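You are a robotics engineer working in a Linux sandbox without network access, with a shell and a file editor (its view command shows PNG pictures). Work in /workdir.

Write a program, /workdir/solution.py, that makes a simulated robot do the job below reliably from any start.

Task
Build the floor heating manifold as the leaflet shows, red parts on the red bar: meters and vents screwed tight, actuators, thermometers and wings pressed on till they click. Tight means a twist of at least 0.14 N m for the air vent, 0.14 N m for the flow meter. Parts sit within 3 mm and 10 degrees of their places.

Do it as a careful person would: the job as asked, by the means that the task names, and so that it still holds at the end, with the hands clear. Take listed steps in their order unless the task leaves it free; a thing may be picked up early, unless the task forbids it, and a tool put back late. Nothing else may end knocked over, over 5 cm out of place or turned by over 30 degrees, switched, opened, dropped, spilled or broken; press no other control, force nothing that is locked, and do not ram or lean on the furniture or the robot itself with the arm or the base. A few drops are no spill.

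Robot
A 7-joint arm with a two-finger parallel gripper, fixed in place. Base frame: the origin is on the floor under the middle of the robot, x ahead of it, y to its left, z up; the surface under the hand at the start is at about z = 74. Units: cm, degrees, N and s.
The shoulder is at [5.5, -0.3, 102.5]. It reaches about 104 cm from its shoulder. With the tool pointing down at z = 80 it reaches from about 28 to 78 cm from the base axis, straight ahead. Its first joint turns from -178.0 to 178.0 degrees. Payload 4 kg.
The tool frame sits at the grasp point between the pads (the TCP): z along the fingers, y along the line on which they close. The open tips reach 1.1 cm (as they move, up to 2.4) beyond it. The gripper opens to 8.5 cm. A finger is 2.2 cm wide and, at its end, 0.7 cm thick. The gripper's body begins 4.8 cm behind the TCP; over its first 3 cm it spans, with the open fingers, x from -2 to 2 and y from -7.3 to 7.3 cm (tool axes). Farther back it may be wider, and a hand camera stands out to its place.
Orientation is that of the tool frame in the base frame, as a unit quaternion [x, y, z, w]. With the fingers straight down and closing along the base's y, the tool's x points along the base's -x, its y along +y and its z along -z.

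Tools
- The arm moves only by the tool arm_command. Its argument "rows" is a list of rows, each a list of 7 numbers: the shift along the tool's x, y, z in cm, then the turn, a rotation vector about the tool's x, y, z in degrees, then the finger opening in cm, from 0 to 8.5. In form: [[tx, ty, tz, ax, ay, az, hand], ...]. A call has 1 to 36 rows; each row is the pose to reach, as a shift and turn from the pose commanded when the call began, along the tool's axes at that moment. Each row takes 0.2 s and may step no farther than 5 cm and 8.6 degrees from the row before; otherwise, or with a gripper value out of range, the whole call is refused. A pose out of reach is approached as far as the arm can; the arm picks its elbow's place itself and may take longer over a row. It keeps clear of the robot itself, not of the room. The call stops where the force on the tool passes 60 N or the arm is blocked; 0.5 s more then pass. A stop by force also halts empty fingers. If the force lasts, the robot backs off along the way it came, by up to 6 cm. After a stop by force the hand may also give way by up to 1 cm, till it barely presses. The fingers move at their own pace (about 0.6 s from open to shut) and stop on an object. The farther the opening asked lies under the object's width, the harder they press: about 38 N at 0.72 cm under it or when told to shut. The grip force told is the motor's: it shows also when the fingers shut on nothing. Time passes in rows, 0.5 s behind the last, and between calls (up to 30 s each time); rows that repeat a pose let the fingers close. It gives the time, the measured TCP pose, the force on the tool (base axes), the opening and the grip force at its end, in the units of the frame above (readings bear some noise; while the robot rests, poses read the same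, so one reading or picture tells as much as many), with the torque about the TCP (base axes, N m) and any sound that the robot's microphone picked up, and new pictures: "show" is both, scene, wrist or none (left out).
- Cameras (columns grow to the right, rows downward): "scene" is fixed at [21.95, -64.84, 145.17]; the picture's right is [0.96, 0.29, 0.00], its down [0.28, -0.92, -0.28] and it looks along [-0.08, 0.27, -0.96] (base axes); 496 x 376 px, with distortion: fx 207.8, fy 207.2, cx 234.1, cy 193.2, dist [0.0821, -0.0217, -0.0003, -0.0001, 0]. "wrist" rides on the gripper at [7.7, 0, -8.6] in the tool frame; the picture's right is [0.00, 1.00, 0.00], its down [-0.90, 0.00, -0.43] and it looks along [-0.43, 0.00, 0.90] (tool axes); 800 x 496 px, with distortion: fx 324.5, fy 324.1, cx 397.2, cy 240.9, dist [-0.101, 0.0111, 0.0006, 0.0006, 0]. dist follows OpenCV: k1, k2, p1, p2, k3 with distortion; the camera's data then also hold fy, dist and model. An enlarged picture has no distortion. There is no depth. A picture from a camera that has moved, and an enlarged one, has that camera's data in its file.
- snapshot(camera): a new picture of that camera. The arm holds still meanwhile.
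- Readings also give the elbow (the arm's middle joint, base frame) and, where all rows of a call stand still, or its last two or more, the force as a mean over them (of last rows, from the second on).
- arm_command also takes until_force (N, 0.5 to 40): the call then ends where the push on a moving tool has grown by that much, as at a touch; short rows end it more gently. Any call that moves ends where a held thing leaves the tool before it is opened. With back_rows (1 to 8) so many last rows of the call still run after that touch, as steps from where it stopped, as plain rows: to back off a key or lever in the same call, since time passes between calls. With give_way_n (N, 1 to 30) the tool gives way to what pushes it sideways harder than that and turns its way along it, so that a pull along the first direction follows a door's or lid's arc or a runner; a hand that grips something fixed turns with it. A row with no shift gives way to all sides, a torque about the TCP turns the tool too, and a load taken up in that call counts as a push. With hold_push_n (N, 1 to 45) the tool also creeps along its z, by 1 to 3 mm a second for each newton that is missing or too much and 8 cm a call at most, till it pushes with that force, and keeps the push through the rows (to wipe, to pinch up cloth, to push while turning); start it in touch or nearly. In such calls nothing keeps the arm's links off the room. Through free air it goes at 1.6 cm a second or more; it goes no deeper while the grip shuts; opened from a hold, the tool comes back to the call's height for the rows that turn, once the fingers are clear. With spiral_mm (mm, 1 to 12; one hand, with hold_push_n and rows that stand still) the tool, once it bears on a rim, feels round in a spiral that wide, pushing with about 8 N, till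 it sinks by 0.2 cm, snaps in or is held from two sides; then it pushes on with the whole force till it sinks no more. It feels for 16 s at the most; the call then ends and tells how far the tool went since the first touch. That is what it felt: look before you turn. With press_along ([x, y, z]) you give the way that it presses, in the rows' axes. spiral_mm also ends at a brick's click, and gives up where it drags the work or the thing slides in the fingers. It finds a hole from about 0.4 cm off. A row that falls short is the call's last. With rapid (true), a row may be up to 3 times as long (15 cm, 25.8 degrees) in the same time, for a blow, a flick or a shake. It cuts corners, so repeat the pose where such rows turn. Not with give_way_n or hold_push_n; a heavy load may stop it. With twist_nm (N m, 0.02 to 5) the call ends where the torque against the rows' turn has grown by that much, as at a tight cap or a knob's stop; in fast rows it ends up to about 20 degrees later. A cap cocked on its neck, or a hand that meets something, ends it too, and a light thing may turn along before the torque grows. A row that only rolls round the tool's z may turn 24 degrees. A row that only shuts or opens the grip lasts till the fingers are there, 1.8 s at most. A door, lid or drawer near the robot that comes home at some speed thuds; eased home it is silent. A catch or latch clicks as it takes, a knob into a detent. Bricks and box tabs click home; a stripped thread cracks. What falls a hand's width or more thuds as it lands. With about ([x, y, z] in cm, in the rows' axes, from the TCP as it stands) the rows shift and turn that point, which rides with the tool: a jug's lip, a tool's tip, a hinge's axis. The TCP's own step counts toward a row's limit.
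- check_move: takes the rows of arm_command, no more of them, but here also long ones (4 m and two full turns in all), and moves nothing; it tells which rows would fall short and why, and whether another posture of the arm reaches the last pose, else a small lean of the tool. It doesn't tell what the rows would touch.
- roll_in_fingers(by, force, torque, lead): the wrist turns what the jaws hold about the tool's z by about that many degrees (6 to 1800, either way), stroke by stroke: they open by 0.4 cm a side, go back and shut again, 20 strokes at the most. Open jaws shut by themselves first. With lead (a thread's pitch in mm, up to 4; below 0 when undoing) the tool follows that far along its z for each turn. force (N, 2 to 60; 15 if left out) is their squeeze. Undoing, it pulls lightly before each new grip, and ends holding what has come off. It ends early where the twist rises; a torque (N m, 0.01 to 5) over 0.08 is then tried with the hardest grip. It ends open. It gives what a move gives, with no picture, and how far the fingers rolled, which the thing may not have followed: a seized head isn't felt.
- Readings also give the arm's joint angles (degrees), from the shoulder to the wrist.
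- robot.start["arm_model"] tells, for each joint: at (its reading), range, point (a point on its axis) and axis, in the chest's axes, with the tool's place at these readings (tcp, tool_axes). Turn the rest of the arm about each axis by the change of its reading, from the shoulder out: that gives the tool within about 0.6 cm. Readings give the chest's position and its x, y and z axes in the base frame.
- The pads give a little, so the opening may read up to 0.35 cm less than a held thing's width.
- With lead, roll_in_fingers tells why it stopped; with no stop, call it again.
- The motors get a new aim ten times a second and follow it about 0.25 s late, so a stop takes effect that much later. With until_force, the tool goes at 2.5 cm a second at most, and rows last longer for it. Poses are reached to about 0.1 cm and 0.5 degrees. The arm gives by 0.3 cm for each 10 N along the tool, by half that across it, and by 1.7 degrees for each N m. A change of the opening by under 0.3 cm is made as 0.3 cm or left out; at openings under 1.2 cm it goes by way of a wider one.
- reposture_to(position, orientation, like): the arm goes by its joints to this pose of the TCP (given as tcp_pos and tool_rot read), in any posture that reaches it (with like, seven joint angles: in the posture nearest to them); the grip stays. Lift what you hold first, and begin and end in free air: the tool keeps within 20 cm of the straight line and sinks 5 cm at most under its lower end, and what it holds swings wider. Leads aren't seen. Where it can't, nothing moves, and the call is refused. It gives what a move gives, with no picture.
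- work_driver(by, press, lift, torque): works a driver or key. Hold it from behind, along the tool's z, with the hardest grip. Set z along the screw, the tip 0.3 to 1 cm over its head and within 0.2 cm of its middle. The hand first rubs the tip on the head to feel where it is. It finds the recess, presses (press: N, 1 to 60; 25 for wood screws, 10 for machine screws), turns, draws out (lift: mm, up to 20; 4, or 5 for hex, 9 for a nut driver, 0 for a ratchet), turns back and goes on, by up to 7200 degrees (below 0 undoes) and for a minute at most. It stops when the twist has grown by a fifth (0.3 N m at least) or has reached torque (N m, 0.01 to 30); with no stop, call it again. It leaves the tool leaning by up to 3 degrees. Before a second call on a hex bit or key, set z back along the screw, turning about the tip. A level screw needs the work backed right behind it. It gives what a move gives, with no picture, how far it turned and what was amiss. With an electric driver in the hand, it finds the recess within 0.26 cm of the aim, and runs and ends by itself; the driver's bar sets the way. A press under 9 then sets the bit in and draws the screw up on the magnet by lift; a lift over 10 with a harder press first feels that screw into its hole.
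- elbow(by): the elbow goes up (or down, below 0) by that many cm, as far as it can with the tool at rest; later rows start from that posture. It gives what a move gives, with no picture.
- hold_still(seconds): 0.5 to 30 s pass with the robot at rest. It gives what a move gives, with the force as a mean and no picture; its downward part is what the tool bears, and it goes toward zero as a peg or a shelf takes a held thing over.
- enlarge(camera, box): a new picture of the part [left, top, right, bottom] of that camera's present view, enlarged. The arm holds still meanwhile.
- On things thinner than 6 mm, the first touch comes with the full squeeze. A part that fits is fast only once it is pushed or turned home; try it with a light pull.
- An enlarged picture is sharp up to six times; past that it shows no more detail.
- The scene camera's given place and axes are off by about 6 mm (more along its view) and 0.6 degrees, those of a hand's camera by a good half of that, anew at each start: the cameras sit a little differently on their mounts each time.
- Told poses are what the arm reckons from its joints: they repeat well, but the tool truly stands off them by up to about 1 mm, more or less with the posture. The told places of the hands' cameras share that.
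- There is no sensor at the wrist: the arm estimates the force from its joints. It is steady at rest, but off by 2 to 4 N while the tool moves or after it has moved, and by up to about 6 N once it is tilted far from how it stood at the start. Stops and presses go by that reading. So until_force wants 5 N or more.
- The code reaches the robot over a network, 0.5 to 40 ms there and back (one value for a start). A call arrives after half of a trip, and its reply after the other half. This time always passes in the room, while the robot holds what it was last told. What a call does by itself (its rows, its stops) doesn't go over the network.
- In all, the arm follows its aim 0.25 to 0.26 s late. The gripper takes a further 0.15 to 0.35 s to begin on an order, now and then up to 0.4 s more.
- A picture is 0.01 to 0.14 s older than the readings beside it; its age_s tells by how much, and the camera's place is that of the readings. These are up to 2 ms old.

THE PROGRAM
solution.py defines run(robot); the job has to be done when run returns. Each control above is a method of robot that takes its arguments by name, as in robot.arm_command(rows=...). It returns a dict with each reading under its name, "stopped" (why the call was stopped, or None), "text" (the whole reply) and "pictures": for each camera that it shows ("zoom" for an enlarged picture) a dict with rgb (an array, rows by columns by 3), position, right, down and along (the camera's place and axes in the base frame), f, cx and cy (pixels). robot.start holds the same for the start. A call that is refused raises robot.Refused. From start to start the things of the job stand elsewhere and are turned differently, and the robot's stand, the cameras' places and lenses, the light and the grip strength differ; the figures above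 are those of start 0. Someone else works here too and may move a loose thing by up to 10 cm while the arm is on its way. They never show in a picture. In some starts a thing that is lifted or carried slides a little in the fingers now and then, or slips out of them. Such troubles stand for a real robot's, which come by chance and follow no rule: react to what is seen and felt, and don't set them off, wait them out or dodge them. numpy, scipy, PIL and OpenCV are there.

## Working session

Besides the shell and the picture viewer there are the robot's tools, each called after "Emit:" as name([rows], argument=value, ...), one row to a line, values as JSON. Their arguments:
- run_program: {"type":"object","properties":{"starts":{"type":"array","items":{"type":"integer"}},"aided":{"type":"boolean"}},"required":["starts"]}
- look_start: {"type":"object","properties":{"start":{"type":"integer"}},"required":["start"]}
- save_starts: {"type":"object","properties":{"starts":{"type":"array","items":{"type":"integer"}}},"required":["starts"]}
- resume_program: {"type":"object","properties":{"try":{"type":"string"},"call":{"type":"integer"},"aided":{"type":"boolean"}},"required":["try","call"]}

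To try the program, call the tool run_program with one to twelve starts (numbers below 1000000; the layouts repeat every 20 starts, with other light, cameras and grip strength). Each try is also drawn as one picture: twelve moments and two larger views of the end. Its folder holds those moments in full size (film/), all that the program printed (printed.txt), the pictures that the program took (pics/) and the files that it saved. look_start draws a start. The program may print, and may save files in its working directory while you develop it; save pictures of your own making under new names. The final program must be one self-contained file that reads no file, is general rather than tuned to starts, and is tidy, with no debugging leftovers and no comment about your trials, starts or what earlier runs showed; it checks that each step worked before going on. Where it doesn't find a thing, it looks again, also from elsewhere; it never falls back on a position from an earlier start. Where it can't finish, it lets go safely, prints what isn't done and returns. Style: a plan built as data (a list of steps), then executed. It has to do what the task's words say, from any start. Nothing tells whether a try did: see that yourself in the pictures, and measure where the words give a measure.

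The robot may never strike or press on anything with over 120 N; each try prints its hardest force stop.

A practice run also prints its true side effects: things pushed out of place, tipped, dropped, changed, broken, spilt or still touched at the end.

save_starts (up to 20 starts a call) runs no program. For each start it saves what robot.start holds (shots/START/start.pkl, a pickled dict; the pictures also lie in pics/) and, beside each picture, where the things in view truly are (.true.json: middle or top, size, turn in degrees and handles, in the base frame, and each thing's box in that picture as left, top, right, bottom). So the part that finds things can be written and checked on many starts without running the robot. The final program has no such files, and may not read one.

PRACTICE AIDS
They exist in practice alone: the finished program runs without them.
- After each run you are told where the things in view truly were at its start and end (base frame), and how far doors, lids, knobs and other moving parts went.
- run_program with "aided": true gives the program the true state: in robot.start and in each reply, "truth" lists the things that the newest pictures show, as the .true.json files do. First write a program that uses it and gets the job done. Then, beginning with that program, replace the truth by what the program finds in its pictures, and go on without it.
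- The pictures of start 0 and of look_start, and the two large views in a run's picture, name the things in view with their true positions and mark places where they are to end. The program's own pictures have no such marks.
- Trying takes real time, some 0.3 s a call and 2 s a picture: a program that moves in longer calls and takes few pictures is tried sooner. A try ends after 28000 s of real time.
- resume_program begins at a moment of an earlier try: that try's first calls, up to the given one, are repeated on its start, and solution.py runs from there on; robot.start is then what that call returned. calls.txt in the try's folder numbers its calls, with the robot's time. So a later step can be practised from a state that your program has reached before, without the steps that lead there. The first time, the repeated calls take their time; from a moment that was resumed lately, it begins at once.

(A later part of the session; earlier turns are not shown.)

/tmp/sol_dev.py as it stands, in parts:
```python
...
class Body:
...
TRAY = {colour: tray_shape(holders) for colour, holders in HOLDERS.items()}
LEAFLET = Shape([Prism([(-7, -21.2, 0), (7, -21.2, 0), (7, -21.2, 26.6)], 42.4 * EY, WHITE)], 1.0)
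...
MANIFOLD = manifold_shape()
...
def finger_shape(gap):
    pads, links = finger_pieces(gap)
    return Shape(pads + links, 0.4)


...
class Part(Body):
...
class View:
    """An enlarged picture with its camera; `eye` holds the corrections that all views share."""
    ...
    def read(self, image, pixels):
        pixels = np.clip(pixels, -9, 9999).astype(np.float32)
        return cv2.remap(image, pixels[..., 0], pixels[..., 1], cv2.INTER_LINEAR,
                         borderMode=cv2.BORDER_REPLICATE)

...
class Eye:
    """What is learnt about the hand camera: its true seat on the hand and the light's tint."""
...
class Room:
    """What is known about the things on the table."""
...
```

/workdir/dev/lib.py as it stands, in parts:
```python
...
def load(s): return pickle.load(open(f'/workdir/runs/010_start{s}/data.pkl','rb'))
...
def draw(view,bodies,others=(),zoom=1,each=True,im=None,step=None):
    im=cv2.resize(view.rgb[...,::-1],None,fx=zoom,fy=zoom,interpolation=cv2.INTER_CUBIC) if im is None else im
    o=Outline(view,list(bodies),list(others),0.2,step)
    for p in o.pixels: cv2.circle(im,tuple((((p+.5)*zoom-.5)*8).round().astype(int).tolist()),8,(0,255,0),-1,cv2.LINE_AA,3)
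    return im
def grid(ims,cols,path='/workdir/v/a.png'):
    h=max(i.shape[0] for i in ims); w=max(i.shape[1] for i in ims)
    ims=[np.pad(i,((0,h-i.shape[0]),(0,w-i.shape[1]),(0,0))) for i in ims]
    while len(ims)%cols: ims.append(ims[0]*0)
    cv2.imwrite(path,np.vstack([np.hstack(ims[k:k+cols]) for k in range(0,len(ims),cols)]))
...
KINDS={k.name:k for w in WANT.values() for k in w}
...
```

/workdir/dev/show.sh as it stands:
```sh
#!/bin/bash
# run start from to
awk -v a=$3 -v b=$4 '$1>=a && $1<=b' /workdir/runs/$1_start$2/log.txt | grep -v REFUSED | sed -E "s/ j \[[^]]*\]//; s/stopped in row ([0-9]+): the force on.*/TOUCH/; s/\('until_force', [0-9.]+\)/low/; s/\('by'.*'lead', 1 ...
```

```bash
cd /workdir; cat dev/lib.py; dev/show.sh 014 18 528 548; dev/show.sh 014 18 570 600 150; echo; dev/show.sh 014 2 132 149
```

```text
import os,glob,sys,time,pickle
os.environ['OMP_NUM_THREADS']=os.environ['OPENBLAS_NUM_THREADS']='1'
for _f in sorted(glob.glob('/workdir/dev/src/*.py')): exec(compile(open(_f).read(),_f,'exec'))
np.set_printoptions(precision=2,suppress=True,linewidth=200)
STARTS=[0,1,2,4,6,7,9,12,13,14,16,18]
def load(s): return pickle.load(open(f'/workdir/runs/010_start{s}/data.pkl','rb'))
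def mkview(d,eye): return View(d['pic'],eye,Body(finger_shape(round(min(d.get('gap',8.5),8.5),1)),d['tool'] if 'tool' in d else make_pose(Rotation.from_quat(d['rot']).as_matrix(),d['tcp']) ))
def draw(view,bodies,others=(),zoom=1,each=True,im=None,step=None):
    im=cv2.resize(view.rgb[...,::-1],None,fx=zoom,fy=zoom,interpolation=cv2.INTER_CUBIC) if im is None else im
    o=Outline(view,list(bodies),list(others),0.2,step)
    for p in o.pixels: cv2.circle(im,tuple((((p+.5)*zoom-.5)*8).round().astype(int).tolist()),8,(0,255,0),-1,cv2.LINE_AA,3)
    return im
def grid(ims,cols,path='/workdir/v/a.png'):
    h=max(i.shape[0] for i in ims); w=max(i.shape[1] for i in ims)
    ims=[np.pad(i,((0,h-i.shape[0]),(0,w-i.shape[1]),(0,0))) for i in ims]
    while len(ims)%cols: ims.append(ims[0]*0)
    cv2.imwrite(path,np.vstack([np.hstack(ims[k:k+cols]) for k in range(0,len(ims),cols)]))
def ortho(view,o,ex,ey,xr,yr,s=40,g=1):
    X,Y=np.meshgrid(np.arange(xr[0],xr[1],1/s),np.arange(yr[1],yr[0],-1/s))
    im=view.read(view.rgb[...,::-1].copy(),view.project(o+X[...,None]*ex+Y[...,None]*ey)); ov=im.copy()
    for a in np.arange(np.ceil(xr[0]/g)*g,xr[1],g):
        k=int(round((a-xr[0])*s)); cv2.line(ov,(k,0),(k,5000),(0,255,0),1)
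        if a%1==0: cv2.putText(im,'%d'%a,(k+2,12),0,0.4,(0,0,0),1)
    for a in np.arange(np.ceil(yr[0]/g)*g,yr[1],g):
        k=int(round((yr[1]-a)*s)); cv2.line(ov,(0,k),(5000,k),(0,255,0),1)
        if a%1==0: cv2.putText(im,'%d'%a,(2,k-2),0,0.4,(0,0,0),1)
    return cv2.addWeighted(im,0.75,ov,0.25,0)
def calibrated(s):
    D=load(s); m,t,p=pickle.load(open('/workdir/dev/cal.pkl','rb'))[s]; eye=Eye(m,t)
    return D,eye,Body(MANIFOLD,p),[(d['tag'],mkview(d,eye)) for d in D['data']]
WANT={1:{FLOW_METER:3,LOCKING_RING:3,AIR_VENT:1,THERMOMETERS[RED]:1,WINGS[RED]:1},-1:{VALVE_INSERT:3,VALVE_ACTUATOR:3,AIR_VENT:1,THERMOMETERS[BLUE]:1,WINGS[BLUE]:1}}
KINDS={k.name:k for w in WANT.values() for k in w}
ALL={k:sum(w.get(k,0) for w in WANT.values()) for k in KINDS.values()}
 528 1347 . arm_ low [11.48, -61.06, 79.09] F [1.4, -1.3, 2.7] Tz 0.16 g 3.18 TOUCH
 529 1348 . arm_ [11.48, -61.06, 79.08] F [1.3, -1.6, 2.4] Tz 0.18 g 4.22
 530 1349 . arm_ [11.39, -61.04, 85.09] F [0.7, -0.3, -1.2] Tz -0.15 g 4.22
 530 1349 PLAN air vent [12.66 -60.9 77.44] tilt 0 -> [45.71 -22.95 80.97] tilt 0 cost 1.1 w 3.2 o 4.8 lean 0 0
 531 1351 . arm_ [11.4, -61.01, 87.73] F [1.4, -0.4, -0.5] Tz -0.18 g 4.22
 532 1357 . repo [12.63, -60.89, 87.71] F [2.0, -1.5, 0.7] Tz -0.07 g 4.22
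 533 1358 . arm_ [12.7, -60.93, 85.5] F [1.1, 0.3, 1.9] Tz 0.09 g 4.22
 534 1359 . arm_ [12.69, -60.9, 85.6] F [0.8, 0.1, 1.1] Tz -0.04 g 4.81
 535 1359 CONFIRM True [0.94] moved [0.08 0.03 0.] err [0.04 0.03 0.04] tilt 0/0 yaw 100/-174.0
 536 1360 . arm_ [12.68, -60.9, 85.59] F [0.8, -0.2, 1.0] Tz -0.03 g 4.81
 537 1363 . arm_ low [12.76, -60.87, 79.54] F [1.8, -2.3, 2.0] Tz 0.09 g 4.81
 538 1365 . arm_ [12.76, -60.88, 79.56] F [1.9, -1.9, 2.0] Tz 0.1 g 3.18
 539 1366 . arm_ [12.73, -60.78, 81.53] F [2.2, -2.1, -1.9] Tz -0.07 g 3.18
 540 1367 . arm_ [12.79, -60.82, 92.7] F [2.5, -2.3, -2.8] Tz -0.09 g 3.18
 541 1370 . repo [45.74, -22.92, 95.98] F [1.1, -2.3, 0.5] Tz -0.01 g 3.18
 542 1371 . arm_ [45.68, -22.89, 90.17] F [0.2, -1.7, 1.1] Tz 0.12 g 3.18
 543 1371 LOAD [0.51, 0.99] moved [0.12 -0.02 -0.28] [-1.16 -0.47 6.88] err [0.18 -0.03 0.22] tilt 1/1 yaw 141/-126.0
 544 1371 MANIFOLD [0.89] moved [0.07 -0.11 0.09] err [0.04 -0.06 0.05] tilt 0/0 yaw 44/44.0
 545 1372 . arm_ [45.7, -22.98, 89.49] F [1.2, -0.5, 0.4] Tz -0.02 g 3.18
 546 1375 . arm_ low [45.71, -22.93, 86.46] F [3.2, -1.3, 1.0] Tz 0.16 g 3.18 TOUCH
 547 1392 . arm_ ('hold_push_n', 8) ('spiral_mm', 3) [45.23, -22.75, 86.44] F [-0.7, -3.3, 8.9] Tz 0.03 g 3.15 the tool went since the first touch: [-0.47, 0.16, -0.02]
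 548 1393 . arm_ [45.23, -22.75, 86.44] F [-0.1, -4.2, 5.1] Tz 0.07 g 3.15
 570 1502 . roll [45.31, -23.22, 86.16] F [3.0, -2.4, 0.4] Tz 0.08 g 4.77 fingers rolled: 100.0 strokes: 2
 571 1506 . arm_ [45.85, -22.97, 86.13] F [0.4, -0.8, 1.9] Tz 0.04 g 4.48
 572 1513 . roll [45.34, -23.24, 86.17] F [1.3, -1.6, -0.1] Tz -0.04 g 4.77 fingers rolled: 100.0 strokes: 2
 573 1516 . arm_ [45.85, -22.97, 86.04] F [0.4, -0.1, 2.1] Tz 0.08 g 4.48
 574 1524 . roll [45.33, -23.26, 86.14] F [0.7, -0.5, 0.2] Tz -0.04 g 4.77 fingers rolled: 100.0 strokes: 2
 575 1527 . arm_ [45.84, -22.99, 86.05] F [0.4, -1.3, -0.3] Tz -0.06 g 4.48
 576 1535 . roll [45.38, -23.18, 86.03] F [1.1, -0.4, 0.3] Tz 0.01 g 4.77 fingers rolled: 100.0 strokes: 2
 577 1538 . arm_ [45.79, -22.94, 86.04] F [0.1, -0.9, 0.1] Tz 0.04 g 4.44
 578 1546 . roll [45.37, -23.12, 86.06] F [0.9, -0.7, 2.3] Tz 0.03 g 4.81 fingers rolled: 100.0 strokes: 2
 579 1549 . arm_ [45.84, -23.0, 85.99] F [1.7, -2.0, 1.7] Tz 0.07 g 4.48
 580 1562 . roll [45.68, -22.86, 86.04] F [0.3, -0.9, 1.3] Tz -0.07 g 4.77 fingers rolled: 21.0 strokes: 2 stopped: the twist at the wrist rose to the
 581 1563 . arm_ [45.77, -22.99, 93.61] F [1.6, -1.3, 1.1] Tz -0.06 g 4.44
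 582 1563 MANIFOLD [0.35] moved [0. 0. 0.] err [0.34 -0.16 0.05] tilt 0/0 yaw 44/44.0
 582 1563 TROUBLE in height_on_seat : the manifold has moved
 583 1564 . arm_ [45.82, -22.93, 99.56] F [1.3, -0.9, 0.7] Tz 0.02 g 4.44
 584 1565 . arm_ [45.79, -22.95, 93.53] F [2.5, -0.8, 0.5] Tz 0.08 g 4.44
 585 1565 MANIFOLD [0.62] moved [0.16 0.28 0.96] err [0.29 0.12 0.05] tilt 0/0 yaw 45/44.0
 586 1565 SEAT None [0.21, 0.24, 0.23, 0.21] err [0.25 0.2 -0.02] tilt 0/0 yaw 150/-115.0
 586 1565 TROUBLE in make_fast : the part is not on its seat
 587 1566 . arm_ [45.83, -22.91, 99.61] F [2.3, -1.0, 1.1] Tz -0.05 g 4.44
 588 1568 . repo [50.91, -13.88, 103.03] F [0.2, -1.2, 1.5] Tz -0.02 g 4.44
 590 1578 . repo [37.38, -12.79, 101.94] F [1.0, -1.9, 0.2] Tz -0.02 g 4.44
 592 1586 . repo [41.45, -32.62, 103.01] F [1.7, -1.4, 0.1] Tz 0.18 g 4.44
 593 1586 SURVEY [45.71 -22.95 80.97] (20,) 8 [('ther', 53, -15, 0), ('wing', 63, -15, 101), ('vent', 40, -43, 131)]
 594 1591 . repo [45.21, -37.33, 97.18] F [-0.5, 0.1, 1.6] Tz 0.05 g 4.44
 596 1595 . repo [29.9, -36.17, 94.75] F [2.6, -0.8, 0.2] Tz -0.11 g 4.44
 598 1599 . repo [31.68, -48.05, 96.0] F [3.0, -2.5, 0.0] Tz 0.18 g 4.44
 599 1599 SURVEY [40.36 -42.76 77.71] (12,) 7 [('actu', 30, -61, 90), ('actu', 24, -63, 90), ('ther', 18, -50, 0), ('ther', 53, -15, 0)]
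 599 1599 TROUBLE in plan : the part cannot be gripped where it lies
 600 1600 . arm_ [31.7, -48.07, 102.0] F [2.9, -1.9, 0.4] Tz 0.06 g 4.44

 132 364 . arm_ [59.17, -13.82, 87.26] F [-1.0, -0.5, -1.0] Tz 0.0 g 2.48
 133 366 . repo [39.73, -39.91, 91.06] F [0.7, -0.1, -0.9] Tz 0.11 g 2.48
 134 367 . arm_ [39.74, -39.89, 88.88] F [-1.1, 1.2, -0.8] Tz 0.01 g 2.48
 135 367 LOAD [0.4, 0.58] moved [-0.26 -0.47 -1.48] [2.03 37.56 20.61] err [-3.76 4.08 5.87] tilt 37/0 yaw -11/16.0
 136 367 MANIFOLD [0.9] moved [0.03 0.04 -0.1] err [0.03 0.17 -0.02] tilt 0/0 yaw 139/139.0
 137 369 . arm_ [39.29, -40.21, 86.83] F [-1.7, 0.2, -1.1] Tz -0.02 g 2.48
 138 370 . arm_ low [39.29, -40.16, 84.72] F [-0.8, -0.5, -0.3] Tz 0.1 g 2.48 TOUCH
 139 376 . arm_ ('hold_push_n', 8) ('spiral_mm', 3) [38.27, -40.0, 84.14] F [-1.9, 0.1, -1.2] Tz 0.01 g 2.48 the tool went since the first touch: [-0.99, 0.17, -0.6] stopped i
 140 377 . arm_ [38.27, -40.0, 84.13] F [-1.3, -0.4, -1.8] Tz 0.01 g 3.48
 141 378 . arm_ [38.28, -39.97, 91.98] F [-2.4, 1.4, -1.1] Tz -0.06 g 3.76
 142 382 . repo [39.71, -39.98, 91.56] F [-1.0, -0.1, -0.8] Tz -0.09 g 3.76
 143 382 . arm_ [39.7, -39.92, 84.96] F [-0.5, 1.1, 0.3] Tz 0.0 g 3.76
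 144 384 . arm_ [39.7, -39.93, 85.05] F [0.5, 0.2, 0.0] Tz -0.04 g 3.76
 145 387 . roll [39.71, -39.93, 85.02] F [-0.3, -0.6, 0.3] Tz -0.03 g 0.0 fingers rolled: 0.0 strokes: 0 stopped: the jaws are shut, and hold nothing
 146 389 . arm_ [39.78, -39.91, 92.61] F [-0.1, 0.7, -1.1] Tz -0.06 g 3.8
 147 389 MANIFOLD [0.91] moved [0.01 0.02 0.01] err [0. 0.16 -0.01] tilt 0/0 yaw 139/139.0
 148 389 SEAT None [0.32, 0.34, 0.36, 0.36] err [-3.79 3.48 -0.01] tilt 0/0 yaw 4/16.0
 148 389 TROUBLE in make_fast : the part is not on its seat
 149 390 . arm_ [39.66, -39.9, 98.58] F [-1.4, -0.7, -1.7] Tz 0.07 g 3.8
 149 390 PLAN flow meter [69.89 -32.27 75.11] tilt 97 -> [49.71 -23.19 76.06] tilt 97 cost 37.6 w 6.2 o 7.8 lean 0 0
```

```bash
cd /workdir; cat > dev/ld.py <<'E'
exec(open('/workdir/dev/lib.py').read())
def getp(f):
    d=pickle.load(open(f,'rb')); eye=Eye(*d['eye']); T=d['told']
    pic=dict(rgb=cv2.imdecode(d['jpg'],1),right=T[:3,0],down=T[:3,1],along=T[:3,2],position=T[:3,3],f=d['f'],cx=d['mid'][0],cy=d['mid'][1])
    d['view']=View(pic,eye,Body(finger_shape(d['gap']),d['tool']))
    r=d['room']; room=Room(r['table']); room.manifold=Body(MANIFOLD,r['manifold']); room.leaflet=Body(LEAFLET,r['leaflet']); room.trays={c:Body(TRAY[c],p) for c,p in r['trays'].items()}; room.rag=r['rag']
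    room.loose=[Part(KINDS[n].shape,p,KINDS[n]) for n,p in r['loose']]; room.mounted=[Part(KINDS[n].shape,p,KINDS[n]) for n,p in r['mounted']]
    d['R']=room; return d
E
cat > dev/t20.py <<'E'
exec(open('/workdir/dev/ld.py').read())
ims=[]
for f in ['runs/014_start18/d0543_load.pkl','runs/014_start2/d0135_load.pkl']:
    d=getp(f); k=KINDS[d['before'][0]]; b=Body(k.shape,d['tool']@d['before'][1])
    print([ (t['name'],t['centre'],t['size']) for t in d['truth'] if np.linalg.norm(t['centre']-b.centre)<3], b.centre)
    ims.append(draw(d['view'],[b],zoom=1))
grid(ims,2)
E
python dev/t20.py
```

```text
[('air vent', [45.6, -22.9, 88.1], [3.2, 3.2, 5.7])] [ 45.67 -22.88  88.05]
[] [ 39.68 -39.84  88.38]
```

View /workdir/v/a.png

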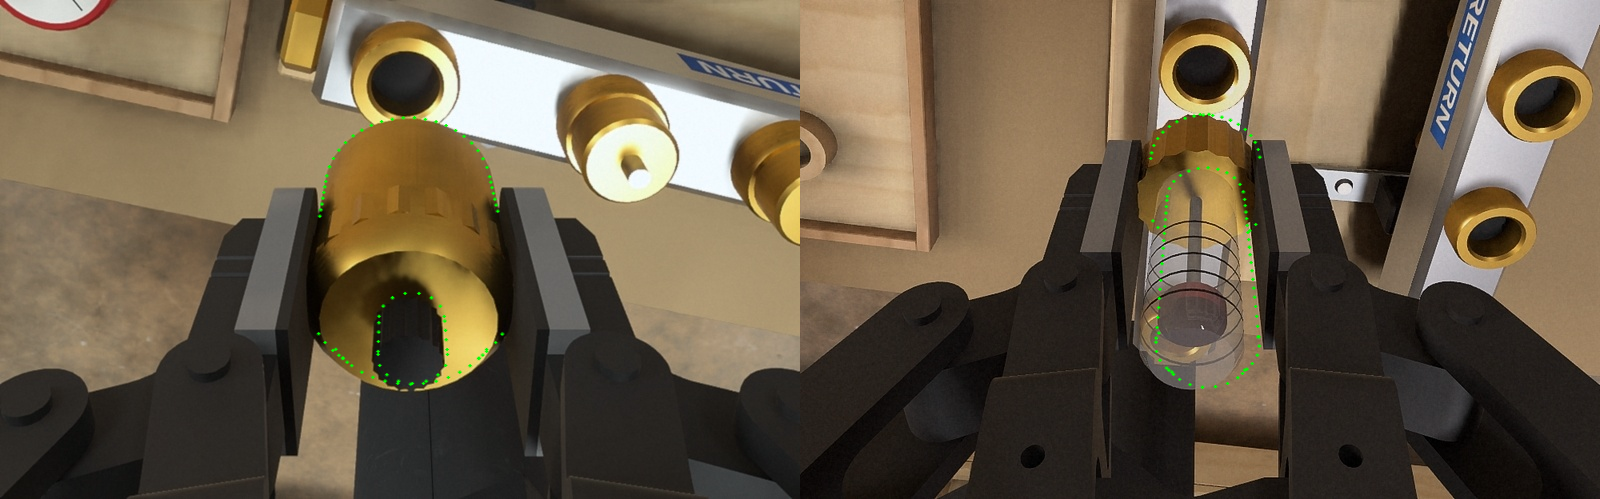

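```bash
cd /workdir; for a in "6 357 362" "6 435 441" "6 457 461" "6 552 557" "16 210 217" "16 499 503" "0 866 871"; do echo "-- $a"; dev/show.sh 014 $a 170; done; grep -h MANIFOLD runs/014_*/log.txt | sed -E 's/.*MANIFOLD \[([0-9.]+).*/\1/' | python -c "
import sys,numpy as np; x=np.array([float(l) for l in sys.stdin]); print(len(x),np.percentile(x,[0,1,3,10,50,90]))"
```

```text
-- 6 357 362
 357 980 . arm_ low [64.18, 30.75, 77.65] F [0.9, 0.9, 0.8] Tz 0.09 g 3.91
 358 981 . arm_ [64.18, 30.76, 77.65] F [0.8, 1.0, 0.8] Tz 0.09 g 2.23
 359 982 . arm_ [64.17, 30.75, 79.6] F [-0.7, -0.1, -0.6] Tz -0.08 g 2.23
 360 983 . arm_ [64.12, 30.84, 84.37] F [0.3, 0.1, -1.7] Tz -0.05 g 2.23
 361 984 . repo [48.43, 41.32, 87.44] F [0.2, 1.9, 0.1] Tz 0.06 g 0.0 stopped: the held thing left the tool; the commanded pose is now the m
 361 984 TROUBLE in travel : a swing was stopped: the held thing left the tool; the commanded pose is now the measured one
 362 986 . arm_ [49.06, 40.7, 93.33] F [0.6, 0.3, -1.8] Tz -0.06 g 0.0
 362 986 PLAN valve insert [54.67 18.5 76.06] tilt 0 -> [36.8 43.57 80.92] tilt 0 cost 0.9 w 2.3 o 3.9 lean 0 0
-- 6 435 441
 435 1092 . arm_ low [16.86, 55.53, 77.4] F [0.8, -1.5, -0.9] Tz 0.31 g 3.75
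 436 1093 . arm_ [16.86, 55.54, 77.43] F [0.7, -1.4, -0.3] Tz 0.31 g 2.29
 437 1094 . arm_ [16.92, 55.5, 79.4] F [2.0, -1.6, -2.0] Tz 0.16 g 2.29
 438 1094 . arm_ [16.88, 55.53, 80.02] F [1.1, -1.7, -4.3] Tz 0.18 g 0.0 stopped in row 1: the held thing left the tool; the commanded pose is 
 439 1104 . repo [12.98, 59.25, 83.41] F [0.6, -0.7, -3.1] Tz 0.24 g 0.0
 440 1104 . arm_ [13.04, 59.34, 80.3] F [0.8, -2.1, -3.5] Tz 0.47 g 0.0
 440 1104 TROUBLE in advance : the part slipped out
 441 1106 . arm_ [13.0, 59.26, 86.27] F [1.3, -2.7, -2.8] Tz 0.49 g 0.0
-- 6 457 461
 457 1138 . arm_ low [16.86, 55.42, 77.46] F [0.3, -2.2, 0.3] Tz 0.37 g 3.88
 458 1139 . arm_ [16.85, 55.41, 77.47] F [0.7, -2.4, 0.4] Tz 0.34 g 2.23
 459 1140 . arm_ [16.83, 55.4, 79.42] F [0.2, -2.8, -3.0] Tz 0.33 g 2.23
 460 1141 . arm_ [16.89, 55.4, 83.57] F [1.4, 0.5, -3.3] Tz 0.16 g 2.23
 461 1150 . repo [16.02, 55.22, 83.38] F [-0.2, -2.0, -3.3] Tz 0.27 g 0.0 stopped: the held thing left the tool; the commanded pose is now the m
 461 1150 TROUBLE in travel : a swing was stopped: the held thing left the tool; the commanded pose is now the measured one
-- 6 552 557
 552 1311 . arm_ low [14.8, 59.44, 80.04] F [1.5, 0.3, 0.8] Tz -0.07 g 4.84
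 553 1313 . arm_ [14.8, 59.46, 80.15] F [1.3, 0.6, -0.1] Tz -0.13 g 3.16
 554 1314 . arm_ [14.8, 59.41, 82.08] F [1.2, 0.3, -1.7] Tz -0.09 g 3.16
 555 1315 . arm_ [14.81, 59.45, 89.21] F [0.2, 0.8, -0.6] Tz -0.14 g 0.0 stopped in row 3: the held thing left the tool; the commanded pose is 
 556 1318 . repo [40.13, 25.35, 94.62] F [-0.7, 2.3, -0.2] Tz 0.02 g 0.0
 557 1318 . arm_ [40.08, 25.42, 90.82] F [1.0, 0.6, 0.2] Tz -0.02 g 0.0
 557 1318 TROUBLE in advance : the part slipped out
-- 16 210 217
 210 603 . arm_ [48.88, -31.69, 79.52] F [-1.5, -2.0, -1.4] Tz -0.15 g 2.45
 211 604 . arm_ [48.94, -31.64, 83.58] F [-0.3, -1.4, -1.2] Tz -0.07 g 2.45
 212 605 . arm_ [48.95, -31.72, 86.59] F [-0.9, -1.2, -1.5] Tz -0.03 g 2.45
 213 606 . arm_ [48.93, -31.67, 90.58] F [0.1, -0.8, -1.9] Tz -0.25 g 2.45
 214 617 . repo [49.43, -29.74, 90.2] F [-1.0, -1.8, -0.5] Tz 0.1 g 2.45
 215 618 . arm_ [49.43, -29.77, 80.32] F [-1.4, -2.7, 4.7] Tz 0.04 g 1.56 heard: thud
 216 618 LOAD [0.21, 0.41] moved [-1.23 0.24 -0.78] [1.71 19.37 2.97] err [-0.11 0.53 2.43] tilt 20/16 yaw 19/62.0
 217 619 . arm_ [49.36, -31.21, 80.93] F [0.3, -1.1, -0.4] Tz -0.26 g 1.56
-- 16 499 503
 499 1311 . arm_ [10.23, -75.18, 77.28] F [0.5, -0.6, 0.3] Tz 0.04 g 5.71
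 500 1312 . arm_ [10.27, -75.13, 79.22] F [0.2, -0.2, -0.5] Tz 0.1 g 5.71
 501 1313 . arm_ [10.29, -75.17, 83.45] F [-1.7, -0.9, -1.7] Tz -0.03 g 5.71
 502 1315 . repo [44.42, -55.62, 83.5] F [-0.6, -1.5, -2.9] Tz -0.02 g 5.71
 503 1317 . repo [57.41, -28.38, 83.51] F [1.2, 1.3, -1.2] Tz -0.15 g 1.04 stopped: the held thing left the tool; the commanded pose is now the m
 503 1317 TROUBLE in travel : a swing was stopped: the held thing left the tool; the commanded pose is now the measured one
-- 0 866 871
 866 2043 . arm_ low [50.97, -22.62, 76.74] F [-0.1, 1.1, -2.1] Tz 0.07 g 7.07
 867 2044 . arm_ [51.03, -22.52, 76.87] F [-0.7, 4.1, 2.5] Tz 0.17 g 5.21
 868 2045 . arm_ [50.97, -22.62, 78.62] F [0.0, 1.6, -2.9] Tz 0.23 g 5.21
 869 2046 . arm_ [50.97, -22.68, 86.05] F [1.3, 1.5, -3.5] Tz -0.11 g 5.21
 870 2047 . arm_ [51.04, -22.66, 90.01] F [-0.4, 2.5, -3.7] Tz 0.32 g 5.21
 871 2048 . repo [51.05, -22.67, 90.02] F [0.3, 2.3, -3.3] Tz 0.23 g 0.03 heard: thud stopped: the held thing left the tool; the commanded pose is now the m
 871 2048 TROUBLE in travel : a swing was stopped: the held thing left the tool; the commanded pose is now the measured one
258 [0.24   0.6656 0.7342 0.79   0.9    0.95  ]
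```

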